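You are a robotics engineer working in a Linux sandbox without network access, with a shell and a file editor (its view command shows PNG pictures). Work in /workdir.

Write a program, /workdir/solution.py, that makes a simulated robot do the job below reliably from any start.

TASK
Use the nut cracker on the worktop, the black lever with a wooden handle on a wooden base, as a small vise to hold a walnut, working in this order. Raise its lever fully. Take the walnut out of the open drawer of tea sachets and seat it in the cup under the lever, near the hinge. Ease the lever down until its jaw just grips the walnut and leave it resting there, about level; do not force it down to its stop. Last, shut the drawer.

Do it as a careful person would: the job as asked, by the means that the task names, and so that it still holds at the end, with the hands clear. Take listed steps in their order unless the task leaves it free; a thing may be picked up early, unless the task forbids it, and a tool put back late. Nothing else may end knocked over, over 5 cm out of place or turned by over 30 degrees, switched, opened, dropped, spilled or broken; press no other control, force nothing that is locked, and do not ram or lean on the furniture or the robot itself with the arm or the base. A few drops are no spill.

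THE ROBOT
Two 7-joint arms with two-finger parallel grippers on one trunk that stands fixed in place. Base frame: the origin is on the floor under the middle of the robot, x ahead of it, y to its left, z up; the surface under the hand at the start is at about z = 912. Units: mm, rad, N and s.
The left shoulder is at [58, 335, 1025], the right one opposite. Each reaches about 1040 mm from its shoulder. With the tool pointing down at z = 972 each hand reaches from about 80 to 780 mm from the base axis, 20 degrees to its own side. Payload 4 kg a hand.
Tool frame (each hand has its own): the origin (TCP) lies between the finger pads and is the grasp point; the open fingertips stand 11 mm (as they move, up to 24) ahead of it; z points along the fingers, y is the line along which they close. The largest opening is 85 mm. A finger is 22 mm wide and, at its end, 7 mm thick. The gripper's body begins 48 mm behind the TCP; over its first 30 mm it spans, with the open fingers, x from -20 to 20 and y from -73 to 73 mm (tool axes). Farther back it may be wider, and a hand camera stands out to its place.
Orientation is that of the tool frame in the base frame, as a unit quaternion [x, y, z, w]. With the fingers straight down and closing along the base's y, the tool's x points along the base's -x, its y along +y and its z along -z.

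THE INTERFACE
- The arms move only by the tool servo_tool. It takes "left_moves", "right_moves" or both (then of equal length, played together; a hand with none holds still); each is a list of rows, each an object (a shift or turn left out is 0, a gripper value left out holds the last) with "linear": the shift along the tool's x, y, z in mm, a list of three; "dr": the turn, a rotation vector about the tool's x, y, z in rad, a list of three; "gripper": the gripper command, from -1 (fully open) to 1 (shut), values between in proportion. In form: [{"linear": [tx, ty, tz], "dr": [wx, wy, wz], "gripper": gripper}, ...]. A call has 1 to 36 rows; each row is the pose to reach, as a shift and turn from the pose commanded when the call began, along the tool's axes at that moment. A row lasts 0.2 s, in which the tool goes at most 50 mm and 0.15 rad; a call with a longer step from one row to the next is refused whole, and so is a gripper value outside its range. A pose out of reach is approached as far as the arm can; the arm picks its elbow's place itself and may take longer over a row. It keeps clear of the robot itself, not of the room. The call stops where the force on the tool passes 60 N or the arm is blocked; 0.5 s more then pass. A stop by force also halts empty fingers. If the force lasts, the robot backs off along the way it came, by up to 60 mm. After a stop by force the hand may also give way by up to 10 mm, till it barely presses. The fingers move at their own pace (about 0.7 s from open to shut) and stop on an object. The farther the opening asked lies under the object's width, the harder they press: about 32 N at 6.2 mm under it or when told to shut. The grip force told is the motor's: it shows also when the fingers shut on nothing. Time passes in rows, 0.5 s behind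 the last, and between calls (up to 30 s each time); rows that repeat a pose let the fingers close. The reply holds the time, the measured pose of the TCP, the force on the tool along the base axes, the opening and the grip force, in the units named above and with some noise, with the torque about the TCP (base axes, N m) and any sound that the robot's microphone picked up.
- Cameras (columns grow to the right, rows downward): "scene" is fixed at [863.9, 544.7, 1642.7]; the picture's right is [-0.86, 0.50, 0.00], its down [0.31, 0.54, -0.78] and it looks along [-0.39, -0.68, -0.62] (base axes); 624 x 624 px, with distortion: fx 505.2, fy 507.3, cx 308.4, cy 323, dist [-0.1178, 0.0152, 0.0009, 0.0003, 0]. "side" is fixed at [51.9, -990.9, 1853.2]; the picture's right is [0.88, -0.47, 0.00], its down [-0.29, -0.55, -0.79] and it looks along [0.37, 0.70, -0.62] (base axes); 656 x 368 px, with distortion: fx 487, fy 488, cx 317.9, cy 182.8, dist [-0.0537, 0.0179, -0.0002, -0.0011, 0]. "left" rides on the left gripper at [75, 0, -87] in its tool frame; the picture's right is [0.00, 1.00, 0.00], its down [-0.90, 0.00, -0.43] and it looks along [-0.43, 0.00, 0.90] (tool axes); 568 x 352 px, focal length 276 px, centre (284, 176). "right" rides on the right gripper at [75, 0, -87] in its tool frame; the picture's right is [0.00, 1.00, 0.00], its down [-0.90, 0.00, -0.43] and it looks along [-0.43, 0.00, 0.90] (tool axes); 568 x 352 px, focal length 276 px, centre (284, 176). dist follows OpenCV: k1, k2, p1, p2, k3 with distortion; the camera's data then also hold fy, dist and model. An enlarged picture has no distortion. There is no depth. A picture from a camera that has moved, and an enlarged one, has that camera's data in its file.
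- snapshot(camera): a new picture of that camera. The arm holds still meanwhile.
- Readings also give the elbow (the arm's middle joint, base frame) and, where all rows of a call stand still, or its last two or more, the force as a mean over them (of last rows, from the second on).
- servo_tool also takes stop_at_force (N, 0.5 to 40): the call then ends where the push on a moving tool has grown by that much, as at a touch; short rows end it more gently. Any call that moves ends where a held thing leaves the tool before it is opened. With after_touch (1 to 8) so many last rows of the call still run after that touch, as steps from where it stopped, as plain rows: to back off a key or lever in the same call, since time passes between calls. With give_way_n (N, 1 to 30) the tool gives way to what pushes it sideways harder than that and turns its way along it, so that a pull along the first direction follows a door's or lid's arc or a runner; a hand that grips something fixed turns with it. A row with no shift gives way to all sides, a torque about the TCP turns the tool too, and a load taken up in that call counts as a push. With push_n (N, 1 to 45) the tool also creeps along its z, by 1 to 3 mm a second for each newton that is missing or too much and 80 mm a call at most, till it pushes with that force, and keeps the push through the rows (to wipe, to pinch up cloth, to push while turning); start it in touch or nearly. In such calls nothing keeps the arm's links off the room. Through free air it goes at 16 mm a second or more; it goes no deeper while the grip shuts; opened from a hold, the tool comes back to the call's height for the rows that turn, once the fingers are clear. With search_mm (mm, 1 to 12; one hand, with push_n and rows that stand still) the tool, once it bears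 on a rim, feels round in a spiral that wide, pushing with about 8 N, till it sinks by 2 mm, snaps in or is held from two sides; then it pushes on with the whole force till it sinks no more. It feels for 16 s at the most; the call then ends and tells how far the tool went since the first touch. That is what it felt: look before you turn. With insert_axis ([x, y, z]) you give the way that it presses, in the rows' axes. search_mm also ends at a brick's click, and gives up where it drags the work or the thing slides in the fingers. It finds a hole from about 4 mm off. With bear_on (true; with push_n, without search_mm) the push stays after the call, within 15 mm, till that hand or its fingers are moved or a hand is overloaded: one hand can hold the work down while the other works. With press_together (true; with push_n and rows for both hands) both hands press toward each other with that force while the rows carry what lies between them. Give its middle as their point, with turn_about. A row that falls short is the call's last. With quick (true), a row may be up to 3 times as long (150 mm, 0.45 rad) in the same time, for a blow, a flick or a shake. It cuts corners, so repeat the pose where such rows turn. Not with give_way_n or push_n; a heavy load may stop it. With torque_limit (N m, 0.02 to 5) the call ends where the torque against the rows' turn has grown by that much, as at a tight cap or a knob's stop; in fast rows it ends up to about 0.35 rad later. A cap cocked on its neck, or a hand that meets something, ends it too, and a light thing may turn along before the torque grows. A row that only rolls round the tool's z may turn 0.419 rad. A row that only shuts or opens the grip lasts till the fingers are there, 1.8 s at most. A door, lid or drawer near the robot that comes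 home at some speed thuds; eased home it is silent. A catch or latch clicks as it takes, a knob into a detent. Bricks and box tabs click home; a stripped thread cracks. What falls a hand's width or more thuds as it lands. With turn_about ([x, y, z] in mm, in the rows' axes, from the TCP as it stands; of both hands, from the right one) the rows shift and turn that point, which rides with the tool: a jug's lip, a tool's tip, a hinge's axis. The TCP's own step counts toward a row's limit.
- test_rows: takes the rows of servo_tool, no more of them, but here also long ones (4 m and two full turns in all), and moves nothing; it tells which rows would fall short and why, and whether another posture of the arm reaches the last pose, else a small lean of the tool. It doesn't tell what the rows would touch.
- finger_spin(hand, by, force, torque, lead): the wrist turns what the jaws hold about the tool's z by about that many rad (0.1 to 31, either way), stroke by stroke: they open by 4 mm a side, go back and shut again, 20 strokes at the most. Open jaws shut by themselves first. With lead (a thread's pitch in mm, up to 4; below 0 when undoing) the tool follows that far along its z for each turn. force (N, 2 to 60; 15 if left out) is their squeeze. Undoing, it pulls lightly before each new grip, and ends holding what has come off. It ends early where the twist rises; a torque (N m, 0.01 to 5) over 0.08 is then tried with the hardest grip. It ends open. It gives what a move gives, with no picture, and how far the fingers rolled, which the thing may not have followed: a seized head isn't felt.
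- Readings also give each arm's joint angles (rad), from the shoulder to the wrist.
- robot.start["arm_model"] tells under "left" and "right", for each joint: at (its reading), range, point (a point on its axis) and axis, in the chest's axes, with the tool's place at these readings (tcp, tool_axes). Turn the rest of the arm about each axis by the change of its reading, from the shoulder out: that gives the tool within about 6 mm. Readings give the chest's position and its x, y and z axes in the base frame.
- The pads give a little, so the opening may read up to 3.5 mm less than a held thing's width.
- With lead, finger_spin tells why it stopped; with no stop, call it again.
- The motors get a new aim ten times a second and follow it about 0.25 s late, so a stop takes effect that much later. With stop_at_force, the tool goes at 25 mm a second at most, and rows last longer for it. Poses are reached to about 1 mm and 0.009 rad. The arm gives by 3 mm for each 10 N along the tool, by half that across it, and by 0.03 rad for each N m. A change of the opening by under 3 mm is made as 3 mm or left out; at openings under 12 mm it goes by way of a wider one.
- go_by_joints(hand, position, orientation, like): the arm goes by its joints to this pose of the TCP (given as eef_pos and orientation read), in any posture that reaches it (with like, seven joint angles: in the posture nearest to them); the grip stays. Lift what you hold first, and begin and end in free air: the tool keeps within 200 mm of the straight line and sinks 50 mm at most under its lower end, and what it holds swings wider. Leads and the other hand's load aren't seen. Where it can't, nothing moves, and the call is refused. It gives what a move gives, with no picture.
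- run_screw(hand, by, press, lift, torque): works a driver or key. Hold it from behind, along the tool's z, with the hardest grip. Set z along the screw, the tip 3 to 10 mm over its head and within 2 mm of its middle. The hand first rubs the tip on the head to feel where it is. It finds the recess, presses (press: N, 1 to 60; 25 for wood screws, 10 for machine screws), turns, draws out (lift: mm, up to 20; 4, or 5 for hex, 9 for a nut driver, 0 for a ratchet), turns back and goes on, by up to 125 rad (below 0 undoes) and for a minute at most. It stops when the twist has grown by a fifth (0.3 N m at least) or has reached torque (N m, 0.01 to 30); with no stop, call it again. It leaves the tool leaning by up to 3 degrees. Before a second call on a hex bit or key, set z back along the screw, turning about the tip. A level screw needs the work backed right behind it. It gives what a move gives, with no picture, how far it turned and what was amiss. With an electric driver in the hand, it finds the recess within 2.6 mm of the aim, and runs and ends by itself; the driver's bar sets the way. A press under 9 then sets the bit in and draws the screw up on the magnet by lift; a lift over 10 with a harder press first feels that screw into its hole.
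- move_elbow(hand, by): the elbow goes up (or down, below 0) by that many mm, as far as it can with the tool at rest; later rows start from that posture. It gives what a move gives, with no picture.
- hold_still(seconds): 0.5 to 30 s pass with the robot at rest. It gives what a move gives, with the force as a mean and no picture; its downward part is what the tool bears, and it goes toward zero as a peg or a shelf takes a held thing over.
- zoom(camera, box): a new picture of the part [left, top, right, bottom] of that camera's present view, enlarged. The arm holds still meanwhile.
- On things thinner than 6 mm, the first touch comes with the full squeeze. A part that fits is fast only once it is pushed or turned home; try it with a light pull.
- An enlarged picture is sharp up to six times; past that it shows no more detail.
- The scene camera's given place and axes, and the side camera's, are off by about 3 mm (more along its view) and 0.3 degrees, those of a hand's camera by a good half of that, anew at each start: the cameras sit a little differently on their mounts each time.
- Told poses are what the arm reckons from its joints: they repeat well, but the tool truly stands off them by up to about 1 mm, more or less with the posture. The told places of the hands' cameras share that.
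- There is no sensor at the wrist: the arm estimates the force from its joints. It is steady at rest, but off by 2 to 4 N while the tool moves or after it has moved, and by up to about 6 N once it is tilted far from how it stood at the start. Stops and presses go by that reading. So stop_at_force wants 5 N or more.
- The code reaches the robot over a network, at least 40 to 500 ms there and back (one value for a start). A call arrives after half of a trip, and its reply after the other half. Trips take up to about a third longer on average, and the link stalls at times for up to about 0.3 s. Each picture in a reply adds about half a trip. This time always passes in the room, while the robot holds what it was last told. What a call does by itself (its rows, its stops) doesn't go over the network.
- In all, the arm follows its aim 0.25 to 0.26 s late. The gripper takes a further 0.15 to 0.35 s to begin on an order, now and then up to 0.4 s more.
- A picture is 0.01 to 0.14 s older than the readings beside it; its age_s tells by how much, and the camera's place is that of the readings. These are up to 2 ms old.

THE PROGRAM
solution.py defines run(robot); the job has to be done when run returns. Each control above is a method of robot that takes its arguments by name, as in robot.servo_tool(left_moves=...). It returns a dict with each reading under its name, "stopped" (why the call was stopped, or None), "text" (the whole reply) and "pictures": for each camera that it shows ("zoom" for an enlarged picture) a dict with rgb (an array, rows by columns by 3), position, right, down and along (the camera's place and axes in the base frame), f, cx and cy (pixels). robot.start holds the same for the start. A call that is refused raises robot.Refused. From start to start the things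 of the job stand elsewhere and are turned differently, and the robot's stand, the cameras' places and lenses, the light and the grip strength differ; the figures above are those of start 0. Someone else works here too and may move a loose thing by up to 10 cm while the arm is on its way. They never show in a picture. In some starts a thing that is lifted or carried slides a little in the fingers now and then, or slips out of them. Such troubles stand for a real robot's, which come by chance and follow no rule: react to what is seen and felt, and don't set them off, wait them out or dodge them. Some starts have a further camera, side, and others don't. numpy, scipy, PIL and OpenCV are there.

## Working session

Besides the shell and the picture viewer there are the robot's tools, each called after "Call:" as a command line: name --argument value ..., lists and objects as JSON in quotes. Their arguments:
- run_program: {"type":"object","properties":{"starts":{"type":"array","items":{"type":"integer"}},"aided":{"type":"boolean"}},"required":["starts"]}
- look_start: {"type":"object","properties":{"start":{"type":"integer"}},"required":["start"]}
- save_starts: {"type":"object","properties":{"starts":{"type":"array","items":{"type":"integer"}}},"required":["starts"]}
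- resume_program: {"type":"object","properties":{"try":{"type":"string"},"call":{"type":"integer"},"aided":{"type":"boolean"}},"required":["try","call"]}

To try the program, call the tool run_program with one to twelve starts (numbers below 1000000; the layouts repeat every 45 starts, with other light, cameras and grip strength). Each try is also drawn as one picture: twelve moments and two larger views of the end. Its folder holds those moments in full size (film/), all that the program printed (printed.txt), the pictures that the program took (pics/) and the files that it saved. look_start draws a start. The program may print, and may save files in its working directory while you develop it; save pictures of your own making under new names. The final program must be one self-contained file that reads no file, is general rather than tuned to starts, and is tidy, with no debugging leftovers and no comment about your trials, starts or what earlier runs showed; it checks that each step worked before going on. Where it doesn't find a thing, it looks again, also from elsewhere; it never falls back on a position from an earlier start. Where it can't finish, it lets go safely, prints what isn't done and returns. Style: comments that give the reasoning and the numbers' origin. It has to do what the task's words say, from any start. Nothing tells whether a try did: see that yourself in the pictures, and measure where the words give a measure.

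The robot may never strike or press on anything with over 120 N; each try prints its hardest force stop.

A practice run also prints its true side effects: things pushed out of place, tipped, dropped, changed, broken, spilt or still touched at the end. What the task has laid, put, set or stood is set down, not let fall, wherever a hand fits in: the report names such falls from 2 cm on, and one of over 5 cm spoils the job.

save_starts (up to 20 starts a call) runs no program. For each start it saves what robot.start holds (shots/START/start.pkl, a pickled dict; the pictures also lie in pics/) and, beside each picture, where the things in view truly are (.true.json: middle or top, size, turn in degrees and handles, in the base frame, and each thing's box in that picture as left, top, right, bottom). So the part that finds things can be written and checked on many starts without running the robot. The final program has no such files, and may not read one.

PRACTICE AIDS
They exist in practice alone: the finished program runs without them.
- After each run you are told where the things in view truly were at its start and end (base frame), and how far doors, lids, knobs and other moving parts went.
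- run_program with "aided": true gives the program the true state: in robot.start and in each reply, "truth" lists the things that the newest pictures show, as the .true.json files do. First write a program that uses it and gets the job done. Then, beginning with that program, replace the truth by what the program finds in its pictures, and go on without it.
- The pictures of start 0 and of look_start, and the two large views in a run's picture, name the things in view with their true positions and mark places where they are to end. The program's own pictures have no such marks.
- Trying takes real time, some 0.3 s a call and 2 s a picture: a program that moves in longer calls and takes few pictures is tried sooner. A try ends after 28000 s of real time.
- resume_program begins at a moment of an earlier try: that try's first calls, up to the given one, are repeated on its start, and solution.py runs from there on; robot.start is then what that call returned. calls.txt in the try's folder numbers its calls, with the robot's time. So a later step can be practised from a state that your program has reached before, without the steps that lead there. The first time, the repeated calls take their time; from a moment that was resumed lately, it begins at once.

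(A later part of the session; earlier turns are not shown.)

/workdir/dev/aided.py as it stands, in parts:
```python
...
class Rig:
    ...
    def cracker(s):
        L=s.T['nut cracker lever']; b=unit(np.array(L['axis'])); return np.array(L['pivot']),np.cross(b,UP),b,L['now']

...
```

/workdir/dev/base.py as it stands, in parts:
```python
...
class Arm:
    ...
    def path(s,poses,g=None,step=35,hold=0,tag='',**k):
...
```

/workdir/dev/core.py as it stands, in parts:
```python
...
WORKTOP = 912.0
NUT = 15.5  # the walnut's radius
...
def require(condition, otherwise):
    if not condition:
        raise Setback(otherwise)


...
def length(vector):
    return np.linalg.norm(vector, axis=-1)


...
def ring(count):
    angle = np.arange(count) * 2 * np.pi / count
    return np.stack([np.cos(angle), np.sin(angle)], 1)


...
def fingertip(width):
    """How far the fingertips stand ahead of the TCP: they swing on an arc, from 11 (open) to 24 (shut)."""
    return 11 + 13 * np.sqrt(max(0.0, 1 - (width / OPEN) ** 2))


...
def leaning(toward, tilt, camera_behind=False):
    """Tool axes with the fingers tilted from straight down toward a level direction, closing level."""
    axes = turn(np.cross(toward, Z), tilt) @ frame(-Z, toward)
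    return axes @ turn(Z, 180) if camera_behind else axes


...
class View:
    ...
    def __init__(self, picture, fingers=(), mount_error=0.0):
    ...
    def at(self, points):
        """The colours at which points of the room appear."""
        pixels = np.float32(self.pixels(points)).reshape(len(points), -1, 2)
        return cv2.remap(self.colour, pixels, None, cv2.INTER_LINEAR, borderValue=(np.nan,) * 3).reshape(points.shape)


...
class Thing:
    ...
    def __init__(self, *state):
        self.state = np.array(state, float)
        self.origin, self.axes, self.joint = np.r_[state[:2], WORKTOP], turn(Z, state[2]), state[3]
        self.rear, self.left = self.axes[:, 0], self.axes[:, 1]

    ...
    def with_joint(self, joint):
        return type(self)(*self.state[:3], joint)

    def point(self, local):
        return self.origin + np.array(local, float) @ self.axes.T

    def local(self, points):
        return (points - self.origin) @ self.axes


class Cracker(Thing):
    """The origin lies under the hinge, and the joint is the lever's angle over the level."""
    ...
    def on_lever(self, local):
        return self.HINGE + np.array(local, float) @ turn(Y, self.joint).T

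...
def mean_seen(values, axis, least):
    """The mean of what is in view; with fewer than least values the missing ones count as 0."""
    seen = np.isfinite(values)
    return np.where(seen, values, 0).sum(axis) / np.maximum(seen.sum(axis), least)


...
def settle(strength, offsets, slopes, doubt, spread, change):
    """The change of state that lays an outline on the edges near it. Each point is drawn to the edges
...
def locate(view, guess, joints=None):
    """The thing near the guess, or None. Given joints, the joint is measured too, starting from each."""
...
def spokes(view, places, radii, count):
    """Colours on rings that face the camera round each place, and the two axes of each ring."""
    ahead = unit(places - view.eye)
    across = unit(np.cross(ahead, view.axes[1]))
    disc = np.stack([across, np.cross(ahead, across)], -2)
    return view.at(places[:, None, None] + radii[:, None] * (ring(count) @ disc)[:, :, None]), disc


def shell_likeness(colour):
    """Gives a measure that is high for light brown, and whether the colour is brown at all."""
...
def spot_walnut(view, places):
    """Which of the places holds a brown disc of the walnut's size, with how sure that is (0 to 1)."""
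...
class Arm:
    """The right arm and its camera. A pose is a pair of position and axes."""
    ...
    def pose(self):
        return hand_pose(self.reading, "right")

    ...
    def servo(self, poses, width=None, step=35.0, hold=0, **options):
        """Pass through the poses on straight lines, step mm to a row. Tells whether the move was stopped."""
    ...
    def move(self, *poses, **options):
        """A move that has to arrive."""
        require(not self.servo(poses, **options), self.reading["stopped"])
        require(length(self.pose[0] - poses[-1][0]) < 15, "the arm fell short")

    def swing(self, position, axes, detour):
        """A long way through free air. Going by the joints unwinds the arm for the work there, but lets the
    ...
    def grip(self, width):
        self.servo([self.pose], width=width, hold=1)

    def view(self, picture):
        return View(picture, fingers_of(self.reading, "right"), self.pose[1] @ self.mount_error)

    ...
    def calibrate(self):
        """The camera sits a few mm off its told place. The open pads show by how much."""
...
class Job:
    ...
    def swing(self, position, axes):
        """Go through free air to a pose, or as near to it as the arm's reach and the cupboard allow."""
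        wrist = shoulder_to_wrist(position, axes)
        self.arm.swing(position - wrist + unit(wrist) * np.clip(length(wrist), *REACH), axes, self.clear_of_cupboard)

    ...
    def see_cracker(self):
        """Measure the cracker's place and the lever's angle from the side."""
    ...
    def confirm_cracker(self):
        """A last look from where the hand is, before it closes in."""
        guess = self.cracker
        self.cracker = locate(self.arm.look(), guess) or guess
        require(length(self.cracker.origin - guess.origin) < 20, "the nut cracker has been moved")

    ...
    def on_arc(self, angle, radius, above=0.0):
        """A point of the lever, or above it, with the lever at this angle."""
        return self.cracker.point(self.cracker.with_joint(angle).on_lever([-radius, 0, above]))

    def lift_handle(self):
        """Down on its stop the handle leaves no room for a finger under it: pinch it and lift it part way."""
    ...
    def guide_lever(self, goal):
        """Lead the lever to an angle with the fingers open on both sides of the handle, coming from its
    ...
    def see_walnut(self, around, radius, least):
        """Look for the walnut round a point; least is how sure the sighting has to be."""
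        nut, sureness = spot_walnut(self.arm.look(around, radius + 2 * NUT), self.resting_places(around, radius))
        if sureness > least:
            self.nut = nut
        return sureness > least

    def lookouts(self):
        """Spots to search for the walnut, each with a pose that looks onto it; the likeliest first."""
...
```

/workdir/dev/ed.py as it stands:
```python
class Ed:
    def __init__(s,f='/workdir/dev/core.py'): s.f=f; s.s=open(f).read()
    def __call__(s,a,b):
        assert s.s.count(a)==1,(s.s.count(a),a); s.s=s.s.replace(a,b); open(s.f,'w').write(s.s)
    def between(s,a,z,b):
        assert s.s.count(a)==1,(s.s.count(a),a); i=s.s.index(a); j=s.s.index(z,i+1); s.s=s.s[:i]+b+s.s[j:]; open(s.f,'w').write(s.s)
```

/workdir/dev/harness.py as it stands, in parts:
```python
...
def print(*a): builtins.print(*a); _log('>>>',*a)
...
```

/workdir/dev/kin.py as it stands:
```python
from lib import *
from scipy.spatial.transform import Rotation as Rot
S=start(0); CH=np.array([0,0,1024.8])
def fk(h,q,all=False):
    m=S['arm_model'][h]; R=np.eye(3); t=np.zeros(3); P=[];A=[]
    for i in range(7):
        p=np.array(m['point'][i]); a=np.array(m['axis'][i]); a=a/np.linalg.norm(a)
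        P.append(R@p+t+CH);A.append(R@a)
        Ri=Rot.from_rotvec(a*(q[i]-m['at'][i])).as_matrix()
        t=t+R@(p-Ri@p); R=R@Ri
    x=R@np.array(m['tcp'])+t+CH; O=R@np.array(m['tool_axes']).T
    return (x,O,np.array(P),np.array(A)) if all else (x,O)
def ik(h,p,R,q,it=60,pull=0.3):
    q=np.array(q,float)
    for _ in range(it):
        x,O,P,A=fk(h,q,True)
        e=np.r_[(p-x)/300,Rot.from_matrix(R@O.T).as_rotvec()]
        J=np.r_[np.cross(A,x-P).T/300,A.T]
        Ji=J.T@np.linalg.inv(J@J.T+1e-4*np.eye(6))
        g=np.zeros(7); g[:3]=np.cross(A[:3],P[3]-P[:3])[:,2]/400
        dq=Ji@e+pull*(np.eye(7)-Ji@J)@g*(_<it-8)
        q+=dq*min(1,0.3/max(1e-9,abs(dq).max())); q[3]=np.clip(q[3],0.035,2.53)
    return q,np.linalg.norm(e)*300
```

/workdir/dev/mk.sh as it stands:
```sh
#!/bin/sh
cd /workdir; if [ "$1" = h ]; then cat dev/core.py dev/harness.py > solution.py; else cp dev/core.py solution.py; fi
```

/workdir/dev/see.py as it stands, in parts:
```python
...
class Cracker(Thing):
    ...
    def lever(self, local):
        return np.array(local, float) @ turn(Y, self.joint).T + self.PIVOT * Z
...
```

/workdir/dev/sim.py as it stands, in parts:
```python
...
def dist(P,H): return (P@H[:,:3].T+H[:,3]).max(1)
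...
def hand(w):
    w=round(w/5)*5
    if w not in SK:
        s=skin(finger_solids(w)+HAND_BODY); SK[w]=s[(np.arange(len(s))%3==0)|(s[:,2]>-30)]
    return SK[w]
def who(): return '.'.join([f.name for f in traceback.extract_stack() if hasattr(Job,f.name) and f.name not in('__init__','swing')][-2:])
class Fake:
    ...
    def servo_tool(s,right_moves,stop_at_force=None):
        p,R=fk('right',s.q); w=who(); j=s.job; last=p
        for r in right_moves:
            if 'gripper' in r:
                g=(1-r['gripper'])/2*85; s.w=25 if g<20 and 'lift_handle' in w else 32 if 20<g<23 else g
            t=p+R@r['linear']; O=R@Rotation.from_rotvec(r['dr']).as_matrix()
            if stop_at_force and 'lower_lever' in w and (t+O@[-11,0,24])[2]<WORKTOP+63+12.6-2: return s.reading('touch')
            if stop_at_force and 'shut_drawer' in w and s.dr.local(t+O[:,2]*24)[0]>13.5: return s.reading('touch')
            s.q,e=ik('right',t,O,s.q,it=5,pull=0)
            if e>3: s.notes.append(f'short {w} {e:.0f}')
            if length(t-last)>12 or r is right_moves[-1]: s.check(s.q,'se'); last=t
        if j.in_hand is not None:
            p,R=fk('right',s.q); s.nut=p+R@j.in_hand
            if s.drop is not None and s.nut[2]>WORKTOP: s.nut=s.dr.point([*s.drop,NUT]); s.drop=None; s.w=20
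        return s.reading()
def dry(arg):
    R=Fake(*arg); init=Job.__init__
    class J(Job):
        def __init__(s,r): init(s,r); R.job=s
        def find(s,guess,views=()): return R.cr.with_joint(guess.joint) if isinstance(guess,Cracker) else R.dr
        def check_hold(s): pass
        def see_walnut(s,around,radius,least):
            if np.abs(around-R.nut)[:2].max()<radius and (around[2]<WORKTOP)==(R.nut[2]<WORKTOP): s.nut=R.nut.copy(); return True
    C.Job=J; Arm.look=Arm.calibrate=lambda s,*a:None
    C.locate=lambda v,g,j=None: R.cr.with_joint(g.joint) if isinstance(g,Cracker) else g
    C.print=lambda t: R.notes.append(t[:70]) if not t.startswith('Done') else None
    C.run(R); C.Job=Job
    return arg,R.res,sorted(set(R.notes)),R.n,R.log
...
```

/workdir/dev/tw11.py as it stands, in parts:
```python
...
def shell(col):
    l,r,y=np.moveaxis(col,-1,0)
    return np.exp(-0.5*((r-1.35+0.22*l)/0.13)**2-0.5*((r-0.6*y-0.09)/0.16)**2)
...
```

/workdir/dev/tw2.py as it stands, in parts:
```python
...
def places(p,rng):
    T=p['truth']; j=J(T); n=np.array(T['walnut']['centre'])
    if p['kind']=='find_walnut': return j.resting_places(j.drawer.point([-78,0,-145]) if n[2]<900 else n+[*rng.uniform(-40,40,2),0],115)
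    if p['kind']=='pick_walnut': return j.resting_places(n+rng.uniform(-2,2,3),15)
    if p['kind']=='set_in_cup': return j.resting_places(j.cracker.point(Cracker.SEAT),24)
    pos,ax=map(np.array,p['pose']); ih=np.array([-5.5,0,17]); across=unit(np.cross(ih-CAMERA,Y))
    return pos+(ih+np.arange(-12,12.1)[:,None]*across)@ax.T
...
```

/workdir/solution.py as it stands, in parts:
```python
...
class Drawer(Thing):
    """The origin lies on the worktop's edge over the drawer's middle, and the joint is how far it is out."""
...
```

```bash
cd /workdir; cp dev/core.py dev/core_014.py; cat > /tmp/e1.py <<'EOF'
import sys; sys.path.insert(0,'/workdir/dev')
from ed import Ed
rep=Ed()
rep.between('def shell_likeness(colour):','# ------------------------------------------------------------------------------------------- the arm','''def spot_walnut(view, places):
    """Which of the places holds a round brown thing of the walnut's size, with how sure that is: a walnut
    in full view gives 0.7 or more, a patch of sachet or of wood about 0.5."""
    if not len(places):
        return None, 0.0
    tone = np.float32([0.6, 1, 1])  # brightness counts less, as shadows change it too
    colours = spokes(view, places, np.arange(3.5, 22, 2), 48)[0]  # cells of 2 by 2 mm at the rim
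    # Round: at the rim the colour changes along the spokes, and hardly from one spoke to the next.
    rim = colours[:, :, 4:] * tone
    outward, onward = np.diff(rim, axis=2), rim - np.roll(rim, 1, 1)
    outward, onward = length(outward + np.roll(outward, 1, 1)), length(onward[:, :, 1:] + onward[:, :, :-1])
    roundness = ((outward ** 2 - 3 * onward ** 2) / (outward ** 2 + onward ** 2 + 0.025)).max(-1)
    # Brown: the cameras pale what is bright, so the shell's red and yellow fall as its brightness rises.
    light, red, yellow = np.moveaxis(colours[:, :, :5], -1, 0)
    brown = np.exp(-((red + 0.22 * light - 1.35) / 0.18) ** 2 - ((red - 0.6 * yellow - 0.09) / 0.23) ** 2)
    # Unlike a dark brown sachet, it is lighter than the darkest fifth of what lies round it.
    lighter = np.nan_to_num(mean_seen(light, (1, 2), 1) - np.sort(colours[:, :, -1, 0], 1)[:, 10]).clip(-1, 0.5)
    score = 0.71 * mean_seen(roundness, 1, 30) + 0.29 * mean_seen(brown, (1, 2), 190) + 0.14 * lighter
    place = places[score.argmax()]
    # Its middle comes from a slightly oval outline laid on the edge of the shell.
    offsets = np.arange(-8, 8.1, 0.5)
    colours, disc = spokes(view, place[None], NUT + np.arange(-9, 9.1, 0.5), 48)
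    strength = np.tanh(np.nan_to_num(length((colours[0, :, :-4] - colours[0, :, 4:]) * tone)) / 0.3) ** 2
    c, s = ring(48).T
    slopes, change = np.stack([c, s, np.ones(48), c * c - s * s, 2 * c * s], 1), np.zeros(5)
    for spread in (3, 2, 1.5):
        change = settle(strength, offsets, slopes, (3, 3, 0.15, 0.3, 0.3), spread, change)
    return place + change[:2] @ disc[0], score.max()


''')
rep('def __init__(self, picture, fingers=(), mount_error=0.0):','def __init__(self, picture, fingers=(), mount_error=0.0, cast=0.0):')
rep('self.colour = cv2.merge([(r + g + b) / 3, r - g, g - b])','self.colour = cv2.merge([(r + g + b) / 3, r - g, g - b]) - np.float32(cast)')
rep('''along the tool's axes

    @property''','''along the tool's axes
        self.cast = np.zeros(3)  # the colour that grey has in its pictures

    @property''')
rep('self.pose[1] @ self.mount_error)','self.pose[1] @ self.mount_error, self.cast)')
rep('''        self.cracker = locate(self.arm.calibrate(), self.cracker) or self.cracker
''','''        view = self.arm.calibrate()
        self.cracker = locate(view, self.cracker) or self.cracker
        # The worktop beside the cracker is grey, so what colour it shows comes from the light and the camera.
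        beside = self.cracker.point([[x, y, 0] for x in range(-200, 20, 20) for y in (-90, -75, 75, 90)])
        self.arm.cast += np.nanmedian(view.at(beside), 0) * [0, 1, 1]
''')
rep('itertools.product((0.7, 0.45), self.lookouts())','itertools.product((0.68, 0.55), self.lookouts())')
rep('self.see_walnut(self.nut, 15, 0.25)','self.see_walnut(self.nut, 15, 0.55)')
rep('Cracker.SEAT), 24, 0.6)','Cracker.SEAT), 24, 0.68)')
rep('''        if sureness > 0.5:
            self.in_hand = (nut - position) @ axes * [1, 0, 1]
''','''        seen = (nut - position) @ axes * [1, 0, 1]
        # The fingers hide more than half of its outline, and a shift under 4 mm is within the error.
        if sureness > 0.25 and length(seen - self.in_hand) > 4:
            self.in_hand = seen
''')
rep("    PART_WAY = 23  # from about here up, the open hand fits round the handle","    PART_WAY = 30  # from here up, the lever stays where it is left and the open hand fits round its handle")
rep.between('    # The lever. Friction holds it at any angle.','    def on_arc(','''    # The lever. Friction holds it down to about 22 degrees; below that it sinks by its own weight, and there
    # is no room for a finger under the handle. So it is pinched below PART_WAY and only led above. The cracker
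    # stands loose and slides under a few newtons, so the hand follows the lever's arc closely.

''')
rep.between('    def on_arc(','    def guide_lever(','''    def on_arc(self, angle, radius):
        """A point of the lever, with the lever at this angle."""
        return self.cracker.point(self.cracker.with_joint(angle).on_lever([-radius, 0, 0]))

    def pinch(self, angle, back=0.0, up=0.0):
        """The pose that holds the handle from the front; the hand turns with the lever. The fingertips end
        9 mm past the handle's axis, which keeps them clear of the base."""
        axes = leaning(self.cracker.rear, 54 - angle)
        return self.on_arc(angle, 225) - (fingertip(24) - 9 + back) * axes[:, 2] + up * Z, axes

    def take_handle(self):
        arm, angle = self.arm, self.cracker.joint
        self.swing(*self.pinch(Cracker.PART_WAY, 70, 30))
        self.confirm_cracker()
        arm.move(self.pinch(angle, 70, 30), width=50, hold=3)
        arm.move(self.pinch(angle, 35), self.pinch(angle), step=15)
        arm.grip(19)
        require(21 < arm.width < 28, "the fingers missed the handle")  # it is 25 mm thick

    def leave_handle(self, angle):
        self.cracker = self.cracker.with_joint(angle)
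        self.arm.grip(50)
        position, axes = self.pinch(angle, 45)
        self.arm.move(*[(position + self.cracker.axes @ [-10, y, 10], axes) for y in (0, -100)])
        self.see_cracker()

''')
rep('''            self.lift_handle()
            self.see_cracker()
''','''            self.take_handle()
            self.arm.move(*map(self.pinch, np.linspace(self.cracker.joint, Cracker.PART_WAY, 14)[1:]))
            self.leave_handle(Cracker.PART_WAY)
''')
rep.between('    def lower_lever(self):','    # The walnut\n','''    def feel_for_walnut(self):
        """Lower the pinched handle by 1 mm a row till it meets 6 N. Gives the lever's angle there."""
        def angle_reached():
            position, axes = self.arm.pose
            x, _, z = self.cracker.local(position + (fingertip(24) - 9) * axes[:, 2]) - Cracker.HINGE
            return np.degrees(np.arctan2(z, -x))

        stop = Cracker.TRAVEL[0]
        touched = self.arm.servo(map(self.pinch, np.arange(angle_reached(), stop, -0.27)), stop_at_force=6)
        require(touched and angle_reached() > stop + 1.2, "the jaw met no walnut")
        return angle_reached()

    def lower_lever(self):
        self.see_cracker()
        if self.cracker.joint > Cracker.PART_WAY + 5:
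            self.guide_lever(Cracker.PART_WAY)
            self.see_cracker()
            require(self.cracker.joint < Cracker.PART_WAY + 5, "the lever did not come down")
        self.take_handle()
        # At 8 degrees the jaw is still 6 mm over a walnut that it meets when level.
        self.arm.move(*map(self.pinch, np.linspace(self.cracker.joint, 8, 16)[1:]), hold=2)
        # The force reading wanders by up to 4 N, and the walnut may settle under the jaw. So only a touch
        # that comes twice at the same angle counts.
        touches = [np.inf, self.feel_for_walnut()]
        while abs(touches[-1] - touches[-2]) > 0.4:
            require(len(touches) < 9, "the touch on the walnut is not clear")
            self.arm.move(self.pinch(touches[-1] + 1.2), hold=2)
            touches.append(self.feel_for_walnut())
        self.leave_handle(touches[-1])
        require(abs(self.cracker.joint) < 5, f"the lever rests at {self.cracker.joint:.0f} degrees")

''')
rep("the fingers then pass 13 mm over the cracker's base","the fingers then pass 18 mm over the cracker's base")
EOF
python3 /tmp/e1.py
python3 - <<'EOF'
import sys; sys.path.insert(0,'/workdir/dev')
from ed import Ed
rep=Ed('/workdir/dev/sim.py')
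rep("'lift_handle' in w","'take_handle' in w")
rep("'lower_lever' in w and (t+O@[-11,0,24])[2]<WORKTOP+63+12.6-2","'feel_for' in w and (t+O@[0,0,14.5])[2]<WORKTOP+63-2")
rep("Arm.look=Arm.calibrate=lambda s,*a:None","Arm.look=Arm.calibrate=lambda s,*a:type('V',(),{'at':lambda s,p:p*0})()")
EOF
export OMP_NUM_THREADS=1; time python3 dev/sim.py
```

```text
(26,) ['short seat_walnut 3']
('bow', 'raise_lever.take_handle', 'go') 0 37@28 38@1 38@6 39@2
('bow', 'see_cracker.travel', 'go') 0 26@25 35@1 35@6 36@28
('bow', 'see_drawer.travel', 'go') 0 38@25 38@20 38@10 38@14
('bow', 'survey', 'go') 0 25@2 25@19 38@1 40@23
('cracker', 'lower_lever.take_handle', 'go') 0 39@22 39@16 41@33 44@13
('cupboard', 'lower_lever', 'se') 0 29@17 47@9 64@22 71@16
('cupboard', 'lower_lever.guide_lever', 'go') 0 25@35 26@42 26@2 26@7
('cupboard', 'lower_lever.guide_lever', 'se') 0 40@42 40@7 40@35 40@1
('cupboard', 'lower_lever.take_handle', 'go') 0 25@24 27@17 28@9 28@22
('cupboard', 'lower_lever.take_handle', 'se') 0 17@17 35@9 52@22 59@16
('cupboard', 'raise_lever', 'se') 0 17@17 35@9 52@22 59@16
('cupboard', 'raise_lever.guide_lever', 'se') 0 37@1 37@2 37@40 37@7
('cupboard', 'raise_lever.leave_handle', 'se') 0 17@17 35@9 52@22 59@16
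('cupboard', 'raise_lever.take_handle', 'go') 0 24@6 25@28 25@1 26@24
('cupboard', 'seat_walnut', 'se') 0 24@17 32@9 39@22 44@16
('cupboard', 'seat_walnut.set_in_cup', 'se') 0 39@17 44@9 53@22 57@16
('cupboard', 'see_cracker.travel', 'go') 9 -6@13 -5@18 -5@44 -4@5
('cupboard', 'see_drawer.travel', 'go') 0 32@28 34@1 35@6 38@17
calls 105.37777777777778
real	1m31.657s
user	2m46.442s
sys	0m1.395s
```

```bash
cd /workdir; export OMP_NUM_THREADS=1; cat > /tmp/d1.py <<'EOF'
import sys; sys.path.insert(0,'dev')
import sim
from sim import *
chk=Fake.check
def check(s,q,kind):
    p,R,P,A=fk('right',q,True); H=p+hand(s.w)@R.T
    L=np.concatenate([np.linspace(P[1],P[3],8),np.linspace(P[3],P[5],8)])
    h=s.fix['cupboard']; d=dist(H,h); dl=dist(L,h).min()-50
    if min(d.min(),dl)<12: print(s.n,'.'.join(f.name for f in traceback.extract_stack() if hasattr(Job,f.name)),'hand %.0f link %.0f'%(d.min(),dl),'part',hand(s.w)[d.argmin()].round(),'at',s.dr.local(H[d.argmin()]).round(),'tcp',s.dr.local(p).round(),q.round(1))
Fake.check=check
for i in(13,5):
    a,res,notes,n,log=dry((i,))
    for k,l in enumerate(log):
        if 14<k<30: print('   ',k,l)
EOF
python3 /tmp/d1.py
```

```text
82 lower_lever.leave_handle.see_cracker.travel.swing.swing hand 15 link -6 part [  31.  -32. -330.] at [ 293. -460.  445.] tcp [ 181. -530.  139.] [-0.1  0.5  0.1  1.2 -0.1  1.7 -0.7]
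    15 ('raise_lever.take_handle', [573.0, 201.0, 959.0], [0.8, 0.6, 0.1, 2.0, 1.3, 1.1, -2.5])
    16 ('raise_lever.take_handle', [573.0, 201.0, 959.0], [0.8, 0.6, 0.1, 2.0, 1.3, 1.1, -2.5])
    17 ('raise_lever', [608.0, 201.0, 1101.0], [0.2, 0.3, -0.1, 1.4, 0.4, 1.3, -1.2])
    18 ('raise_lever.leave_handle', [608.0, 201.0, 1101.0], [0.2, 0.3, -0.1, 1.4, 0.4, 1.3, -1.2])
    19 ('raise_lever.leave_handle', [580.0, 101.0, 1152.0], [0.2, 0.1, -0.1, 1.5, 0.4, 1.3, -1.1])
    20 ('see_cracker.travel', [620.0, 84.0, 1144.0], [-0.1, 0.2, 0.0, 1.3, -0.1, 1.5, -0.6])
    21 ('see_cracker.travel', [661.0, 67.0, 1137.0], [-0.4, 0.3, 0.0, 1.3, -0.4, 1.6, -0.2])
    22 ('see_cracker.travel', [701.0, 50.0, 1129.0], [-0.7, 0.3, 0.0, 1.5, -0.8, 1.4, 0.1])
    23 ('see_cracker.travel', [742.0, 33.0, 1121.0], [-0.9, 0.3, 0.0, 1.8, -1.2, 1.2, 0.6])
    24 ('leave_handle.see_cracker', [742.0, 33.0, 1121.0], [-0.9, 0.3, 0.0, 1.8, -1.2, 1.2, 0.6])
    25 ('raise_lever.guide_lever', [676.0, 74.0, 1105.0], [-0.8, 0.5, 0.0, 1.7, -1.2, 1.6, 0.2])
    26 ('raise_lever.guide_lever', [666.0, 131.0, 1087.0], [-0.7, 0.5, -0.0, 1.8, -1.3, 1.4, 0.2])
    27 ('raise_lever.guide_lever', [654.0, 197.0, 1066.0], [-0.6, 0.6, -0.1, 1.8, -1.4, 1.3, 0.2])
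    28 ('raise_lever.guide_lever', [788.0, 196.0, 1154.0], [-0.7, 0.7, -0.1, 1.5, -1.6, 1.4, -0.7])
    29 ('raise_lever.guide_lever', [778.0, 126.0, 1152.0], [-0.8, 0.7, -0.1, 1.6, -1.6, 1.5, -0.7])
83 lower_lever.leave_handle.see_cracker.travel.swing.swing hand 12 link -4 part [  31.  -32. -330.] at [ 290. -457.  441.] tcp [ 170. -530.  139.] [-0.1  0.5  0.1  1.2 -0.1  1.7 -0.7]
    15 ('raise_lever.take_handle', [559.0, 200.0, 959.0], [0.8, 0.6, 0.1, 2.0, 1.3, 1.1, -2.5])
    16 ('raise_lever.take_handle', [559.0, 200.0, 959.0], [0.8, 0.6, 0.1, 2.0, 1.3, 1.1, -2.5])
    17 ('raise_lever', [595.0, 200.0, 1101.0], [0.3, 0.3, -0.1, 1.4, 0.4, 1.3, -1.2])
    18 ('raise_lever.leave_handle', [595.0, 200.0, 1101.0], [0.3, 0.3, -0.1, 1.4, 0.4, 1.3, -1.2])
    19 ('raise_lever.leave_handle', [566.0, 100.0, 1152.0], [0.2, 0.0, -0.1, 1.6, 0.4, 1.3, -1.1])
    20 ('see_cracker.travel', [607.0, 83.0, 1144.0], [-0.1, 0.2, 0.0, 1.3, -0.0, 1.5, -0.6])
    21 ('see_cracker.travel', [647.0, 66.0, 1137.0], [-0.4, 0.3, 0.0, 1.3, -0.4, 1.6, -0.2])
    22 ('see_cracker.travel', [688.0, 49.0, 1129.0], [-0.7, 0.3, 0.0, 1.5, -0.8, 1.4, 0.1])
    23 ('see_cracker.travel', [729.0, 32.0, 1121.0], [-0.9, 0.3, 0.0, 1.9, -1.2, 1.2, 0.6])
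    24 ('leave_handle.see_cracker', [729.0, 32.0, 1121.0], [-0.9, 0.3, 0.0, 1.9, -1.2, 1.2, 0.6])
    25 ('raise_lever.guide_lever', [663.0, 74.0, 1105.0], [-0.8, 0.5, 0.0, 1.8, -1.2, 1.6, 0.2])
    26 ('raise_lever.guide_lever', [652.0, 130.0, 1087.0], [-0.7, 0.5, -0.0, 1.8, -1.3, 1.4, 0.2])
    27 ('raise_lever.guide_lever', [640.0, 196.0, 1066.0], [-0.6, 0.5, -0.1, 1.9, -1.4, 1.3, 0.2])
    28 ('raise_lever.guide_lever', [775.0, 196.0, 1154.0], [-0.7, 0.7, -0.1, 1.6, -1.6, 1.4, -0.7])
    29 ('raise_lever.guide_lever', [764.0, 126.0, 1152.0], [-0.8, 0.6, -0.1, 1.6, -1.6, 1.5, -0.7])
```

```bash
cd /workdir; export OMP_NUM_THREADS=1; cat > /tmp/d1.py <<'EOF'
import sys; sys.path.insert(0,'dev')
import sim
from sim import *
def check(s,q,kind):
    p,R,P,A=fk('right',q,True); H=p+hand(s.w)@R.T
    L=np.concatenate([np.linspace(P[1],P[3],8),np.linspace(P[3],P[5],8)])
    h=s.fix['cupboard']; d=dist(H,h); dl=dist(L,h)-50
    if 80<=s.n<=84 and kind=='go': print(s.n,'hand %.0f link %.0f'%(d.min(),dl.min()),dl.argmin(),'part',hand(s.w)[d.argmin()].round(),'at',s.dr.local(H[d.argmin()]).round(),'tcp',s.dr.local(p).round(),'wrist',s.dr.local(P[5]).round(),'elbow',s.dr.local(P[3]).round())
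Fake.check=check
dry((13,))
EOF
python3 /tmp/d1.py
```

```text
80 hand 204 link 403 15 part [ 19. -49. -14.] at [  94. -449.  132.] tcp [  91. -499.  110.] wrist [-155. -477.  297.] elbow [-166. -695.  523.]
80 hand 196 link 386 15 part [ 19. -39. -17.] at [ 102. -462.  135.] tcp [  99. -503.  113.] wrist [-138. -460.  307.] elbow [-161. -688.  522.]
80 hand 186 link 368 15 part [ 97.  -2. -81.] at [ 112. -487.  240.] tcp [ 106. -507.  115.] wrist [-120. -444.  317.] elbow [-156. -682.  520.]
80 hand 173 link 349 15 part [ 97.  -2. -81.] at [ 125. -485.  240.] tcp [ 111. -510.  117.] wrist [-101. -430.  328.] elbow [-150. -675.  518.]
80 hand 161 link 328 15 part [ 97.  -2. -81.] at [ 137. -484.  240.] tcp [ 115. -512.  118.] wrist [ -80. -418.  339.] elbow [-144. -670.  516.]
80 hand 148 link 307 15 part [ 97.  -2. -81.] at [ 150. -482.  238.] tcp [ 119. -512.  120.] wrist [ -59. -408.  350.] elbow [-136. -664.  514.]
80 hand 136 link 284 15 part [ 97.  -2. -81.] at [ 162. -479.  236.] tcp [ 122. -511.  121.] wrist [ -36. -399.  362.] elbow [-129. -660.  512.]
80 hand 124 link 261 15 part [ 97.  -2. -81.] at [ 174. -476.  234.] tcp [ 125. -509.  122.] wrist [ -13. -393.  374.] elbow [-121. -655.  510.]
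81 hand 104 link 222 15 part [ 97.  -2. -81.] at [ 194. -484.  229.] tcp [ 133. -515.  124.] wrist [  26. -389.  385.] elbow [-106. -648.  505.]
81 hand 90 link 182 15 part [  97.    0. -103.] at [ 208. -484.  244.] tcp [ 140. -519.  125.] wrist [  66. -391.  397.] elbow [ -89. -643.  500.]
81 hand 74 link 141 15 part [  97.   14. -116.] at [ 225. -498.  257.] tcp [ 149. -522.  128.] wrist [ 107. -397.  408.] elbow [ -72. -640.  495.]
81 hand 65 link 101 15 part [  77.  -34. -150.] at [ 233. -444.  266.] tcp [ 158. -522.  132.] wrist [ 147. -407.  420.] elbow [ -54. -639.  490.]
81 hand 44 link 62 15 part [  74.  -23. -168.] at [ 254. -457.  288.] tcp [ 168. -522.  138.] wrist [ 186. -423.  431.] elbow [ -35. -640.  484.]
82 hand 30 link 27 15 part [  43.   -9. -330.] at [ 268. -448.  446.] tcp [ 173. -527.  137.] wrist [ 221. -454.  434.] elbow [ -19. -651.  482.]
82 hand 15 link -6 15 part [  31.  -32. -330.] at [ 293. -460.  445.] tcp [ 181. -530.  139.] wrist [ 254. -489.  437.] elbow [  -4. -663.  480.]
82 hand 38 link 32 15 part [  -0.  -45. -307.] at [ 289. -483.  435.] tcp [ 191. -533.  145.] wrist [ 284. -527.  440.] elbow [   9. -677.  478.]
82 hand 64 link 74 15 part [  -0.  -40. -119.] at [ 251. -509.  267.] tcp [ 204. -536.  154.] wrist [ 309. -569.  443.] elbow [  22. -692.  476.]
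83 hand 66 link 117 15 part [ -20.  -70. -100.] at [ 239. -492.  265.] tcp [ 212. -537.  153.] wrist [ 318. -612.  434.] elbow [  23. -711.  480.]
83 hand 64 link 160 15 part [-15. -70. -95.] at [ 251. -509.  267.] tcp [ 222. -539.  156.] wrist [ 322. -655.  425.] elbow [  22. -729.  484.]
83 hand 76 link 202 15 part [-20. -70. -80.] at [ 253. -521.  266.] tcp [ 237. -543.  161.] wrist [ 322. -697.  416.] elbow [  20. -747.  487.]
83 hand 81 link 243 15 part [-17. -67. -49.] at [ 262. -525.  250.] tcp [ 255. -549.  170.] wrist [ 318. -738.  407.] elbow [  16. -764.  491.]
84 hand 81 link 259 15 part [-10. -66. -46.] at [ 267. -526.  251.] tcp [ 258. -544.  173.] wrist [ 307. -754.  395.] elbow [   9. -771.  494.]
84 hand 82 link 273 15 part [-17. -62. -40.] at [ 259. -527.  252.] tcp [ 262. -540.  177.] wrist [ 294. -768.  383.] elbow [   1. -778.  498.]
84 hand 85 link 286 15 part [ 14. -60. -34.] at [ 291. -530.  246.] tcp [ 268. -539.  180.] wrist [ 280. -781.  372.] elbow [  -6. -785.  501.]
84 hand 85 link 296 7 part [-17. -56. -29.] at [ 262. -530.  247.] tcp [ 275. -540.  184.] wrist [ 266. -794.  361.] elbow [ -14. -791.  504.]
84 hand 91 link 300 6 part [-17. -55. -26.] at [ 266. -536.  246.] tcp [ 283. -545.  186.] wrist [ 250. -805.  350.] elbow [ -22. -796.  507.]
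84 hand 94 link 304 6 part [-17. -50. -17.] at [ 272. -539.  237.] tcp [ 291. -552.  186.] wrist [ 232. -815.  339.] elbow [ -31. -801.  510.]
84 hand 103 link 308 6 part [-17. -49. -14.] at [ 278. -548.  233.] tcp [ 298. -563.  185.] wrist [ 214. -824.  329.] elbow [ -40. -805.  513.]
```

```bash
cd /workdir; export OMP_NUM_THREADS=1; python3 - <<'EOF'
import sys; sys.path.insert(0,'/workdir/dev')
from ed import Ed
rep=Ed()
rep("[:6].max() / 0.5) + 1","[:6].max() / 0.35) + 1")
rep("cut into stages of half a radian, each of which ends on\n        the straight line, or where detour() puts it instead; that leaves a bow of about 10 mm.","cut into stages of 0.35 rad, each of which ends on\n        the straight line, or where detour() puts it instead; that leaves a bow of about 10 mm.")
EOF
time python3 dev/sim.py
```

```text
(26,) ['short seat_walnut 3']
('bow', 'survey', 'go') 0 30@2 30@19 42@1 45@23
('cupboard', 'lower_lever', 'se') 0 29@17 47@9 64@22 71@16
('cupboard', 'lower_lever.guide_lever', 'go') 0 25@42 26@2 26@7 26@35
('cupboard', 'lower_lever.guide_lever', 'se') 0 40@42 40@7 40@35 40@1
('cupboard', 'lower_lever.take_handle', 'go') 0 25@44 25@13 26@18 26@5
('cupboard', 'lower_lever.take_handle', 'se') 0 17@17 35@9 52@22 59@16
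('cupboard', 'raise_lever', 'se') 0 17@17 35@9 52@22 59@16
('cupboard', 'raise_lever.guide_lever', 'se') 0 37@1 37@2 37@40 37@7
('cupboard', 'raise_lever.leave_handle', 'se') 0 17@17 35@9 52@22 59@16
('cupboard', 'raise_lever.take_handle', 'go') 0 24@14 25@3 25@2 25@6
('cupboard', 'seat_walnut', 'se') 0 24@17 32@9 39@22 44@16
('cupboard', 'seat_walnut.set_in_cup', 'se') 0 39@17 44@9 53@22 57@16
('cupboard', 'see_cracker.travel', 'go') 0 3@25 6@39 7@14 7@37
('cupboard', 'see_drawer.travel', 'go') 0 33@28 33@1 35@6 35@17
calls 123.4
real	1m32.105s
user	2m49.972s
sys	0m1.676s
```

```bash
cd /workdir; export OMP_NUM_THREADS=1; cat > /tmp/d1.py <<'EOF'
import sys; sys.path.insert(0,'dev')
import sim
from sim import *
def check(s,q,kind):
    p,R,P,A=fk('right',q,True); H=p+hand(s.w)@R.T
    L=np.concatenate([np.linspace(P[1],P[3],8),np.linspace(P[3],P[5],8)])
    h=s.fix['cupboard']; d=dist(H,h); dl=dist(L,h)-50
    if 'see_cracker' in who() and min(d.min(),dl.min())<60: print(s.n,'hand %.0f link %.0f'%(d.min(),dl.min()),dl.argmin(),'tcp',s.dr.local(p).round(),'wrist',s.dr.local(P[5]).round(),'elbow',s.dr.local(P[3]).round())
Fake.check=check
dry((25,))
EOF
python3 /tmp/d1.py
```

```text
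7 hand 50 link 88 15 tcp [ 146. -461.  210.] wrist [ 160. -441.  518.] elbow [ -54. -671.  501.]
7 hand 37 link 58 15 tcp [ 151. -468.  210.] wrist [ 190. -467.  518.] elbow [ -43. -678.  499.]
8 hand 32 link 40 15 tcp [ 150. -477.  206.] wrist [ 208. -500.  509.] elbow [ -41. -693.  503.]
8 hand 38 link 40 15 tcp [ 150. -485.  204.] wrist [ 223. -535.  500.] elbow [ -40. -707.  506.]
8 hand 38 link 75 15 tcp [ 150. -492.  204.] wrist [ 234. -570.  492.] elbow [ -42. -721.  509.]
9 hand 53 link 111 15 tcp [ 164. -498.  200.] wrist [ 252. -606.  477.] elbow [ -35. -731.  508.]
9 hand 58 link 188 15 tcp [ 200. -516.  198.] wrist [ 276. -683.  447.] elbow [ -25. -753.  507.]
10 hand 59 link 221 15 tcp [ 205. -521.  195.] wrist [ 266. -716.  428.] elbow [ -33. -765.  511.]
36 hand 57 link 292 15 tcp [ 274. -478.  241.] wrist [ 270. -787.  258.] elbow [  44. -803.  476.]
36 hand 53 link 299 15 tcp [ 270. -487.  242.] wrist [ 262. -794.  276.] elbow [  27. -805.  485.]
36 hand 58 link 306 15 tcp [ 266. -496.  243.] wrist [ 252. -801.  293.] elbow [  10. -805.  494.]
36 hand 56 link 307 5 tcp [ 263. -506.  244.] wrist [ 242. -808.  310.] elbow [  -7. -806.  501.]
36 hand 56 link 309 6 tcp [ 260. -517.  245.] wrist [ 231. -814.  326.] elbow [ -25. -806.  508.]
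67 hand 54 link 105 15 tcp [ 183. -540.  201.] wrist [ 143. -488.  504.] elbow [-140. -626.  500.]
67 hand 44 link 82 15 tcp [ 186. -541.  204.] wrist [ 166. -501.  510.] elbow [-122. -628.  500.]
67 hand 45 link 60 15 tcp [ 190. -543.  208.] wrist [ 188. -517.  517.] elbow [-104. -632.  499.]
68 hand 53 link 42 15 tcp [ 193. -544.  209.] wrist [ 206. -536.  518.] elbow [ -90. -640.  499.]
69 hand 56 link 109 15 tcp [ 204. -548.  217.] wrist [ 248. -604.  518.] elbow [ -59. -673.  503.]
69 hand 55 link 134 15 tcp [ 207. -550.  220.] wrist [ 256. -629.  515.] elbow [ -54. -686.  505.]
69 hand 59 link 159 15 tcp [ 211. -551.  225.] wrist [ 261. -654.  512.] elbow [ -50. -700.  507.]
99 hand 35 link 33 15 tcp [ 125. -529.  141.] wrist [ 215. -460.  429.] elbow [ -23. -658.  486.]
99 hand 22 link 3 15 tcp [ 134. -532.  145.] wrist [ 247. -498.  431.] elbow [ -10. -671.  485.]
99 hand 49 link 44 15 tcp [ 146. -535.  152.] wrist [ 274. -539.  433.] elbow [   1. -686.  485.]
```

```bash
cd /workdir; export OMP_NUM_THREADS=1; python3 - <<'EOF'
import sys; sys.path.insert(0,'/workdir/dev')
from ed import Ed
rep=Ed()
rep("till the hand keeps 35 mm from the wall cupboard","till the hand keeps 45 mm from the wall cupboard")
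rep("- Drawer.CUPBOARD + 35).T","- Drawer.CUPBOARD + 45).T")
EOF
time python3 dev/sim.py; dev/mk.sh h; python3 -m py_compile solution.py && echo ok
```

```text
(26,) ['short seat_walnut 3']
('bow', 'survey', 'go') 0 30@2 30@19 42@1 45@23
('cracker', 'lower_lever.take_handle', 'go') 0 40@33 40@13 41@16 41@22
('cupboard', 'lower_lever', 'se') 0 29@17 47@9 64@22 71@16
('cupboard', 'lower_lever.guide_lever', 'go') 0 30@27 30@32 30@19 30@23
('cupboard', 'lower_lever.guide_lever', 'se') 0 40@7 40@42 40@35 40@1
('cupboard', 'lower_lever.take_handle', 'go') 0 32@33 33@16 33@22 34@18
('cupboard', 'lower_lever.take_handle', 'se') 0 17@17 35@9 52@22 59@16
('cupboard', 'raise_lever', 'se') 0 17@17 35@9 52@22 59@16
('cupboard', 'raise_lever.guide_lever', 'se') 0 37@1 37@2 37@40 37@7
('cupboard', 'raise_lever.leave_handle', 'se') 0 17@17 35@9 52@22 59@16
('cupboard', 'raise_lever.take_handle', 'go') 0 32@43 32@28 32@1 33@37
('cupboard', 'seat_walnut', 'se') 0 24@17 32@9 39@22 44@16
('cupboard', 'seat_walnut.set_in_cup', 'se') 0 39@17 44@9 53@22 57@16
('cupboard', 'see_cracker.travel', 'go') 0 11@26 11@3 11@39 11@5
('cupboard', 'see_drawer.travel', 'go') 0 37@17 39@1 39@28 39@9
calls 123.4
ok
real	1m17.118s
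user	2m24.384s
sys	0m1.093s
```

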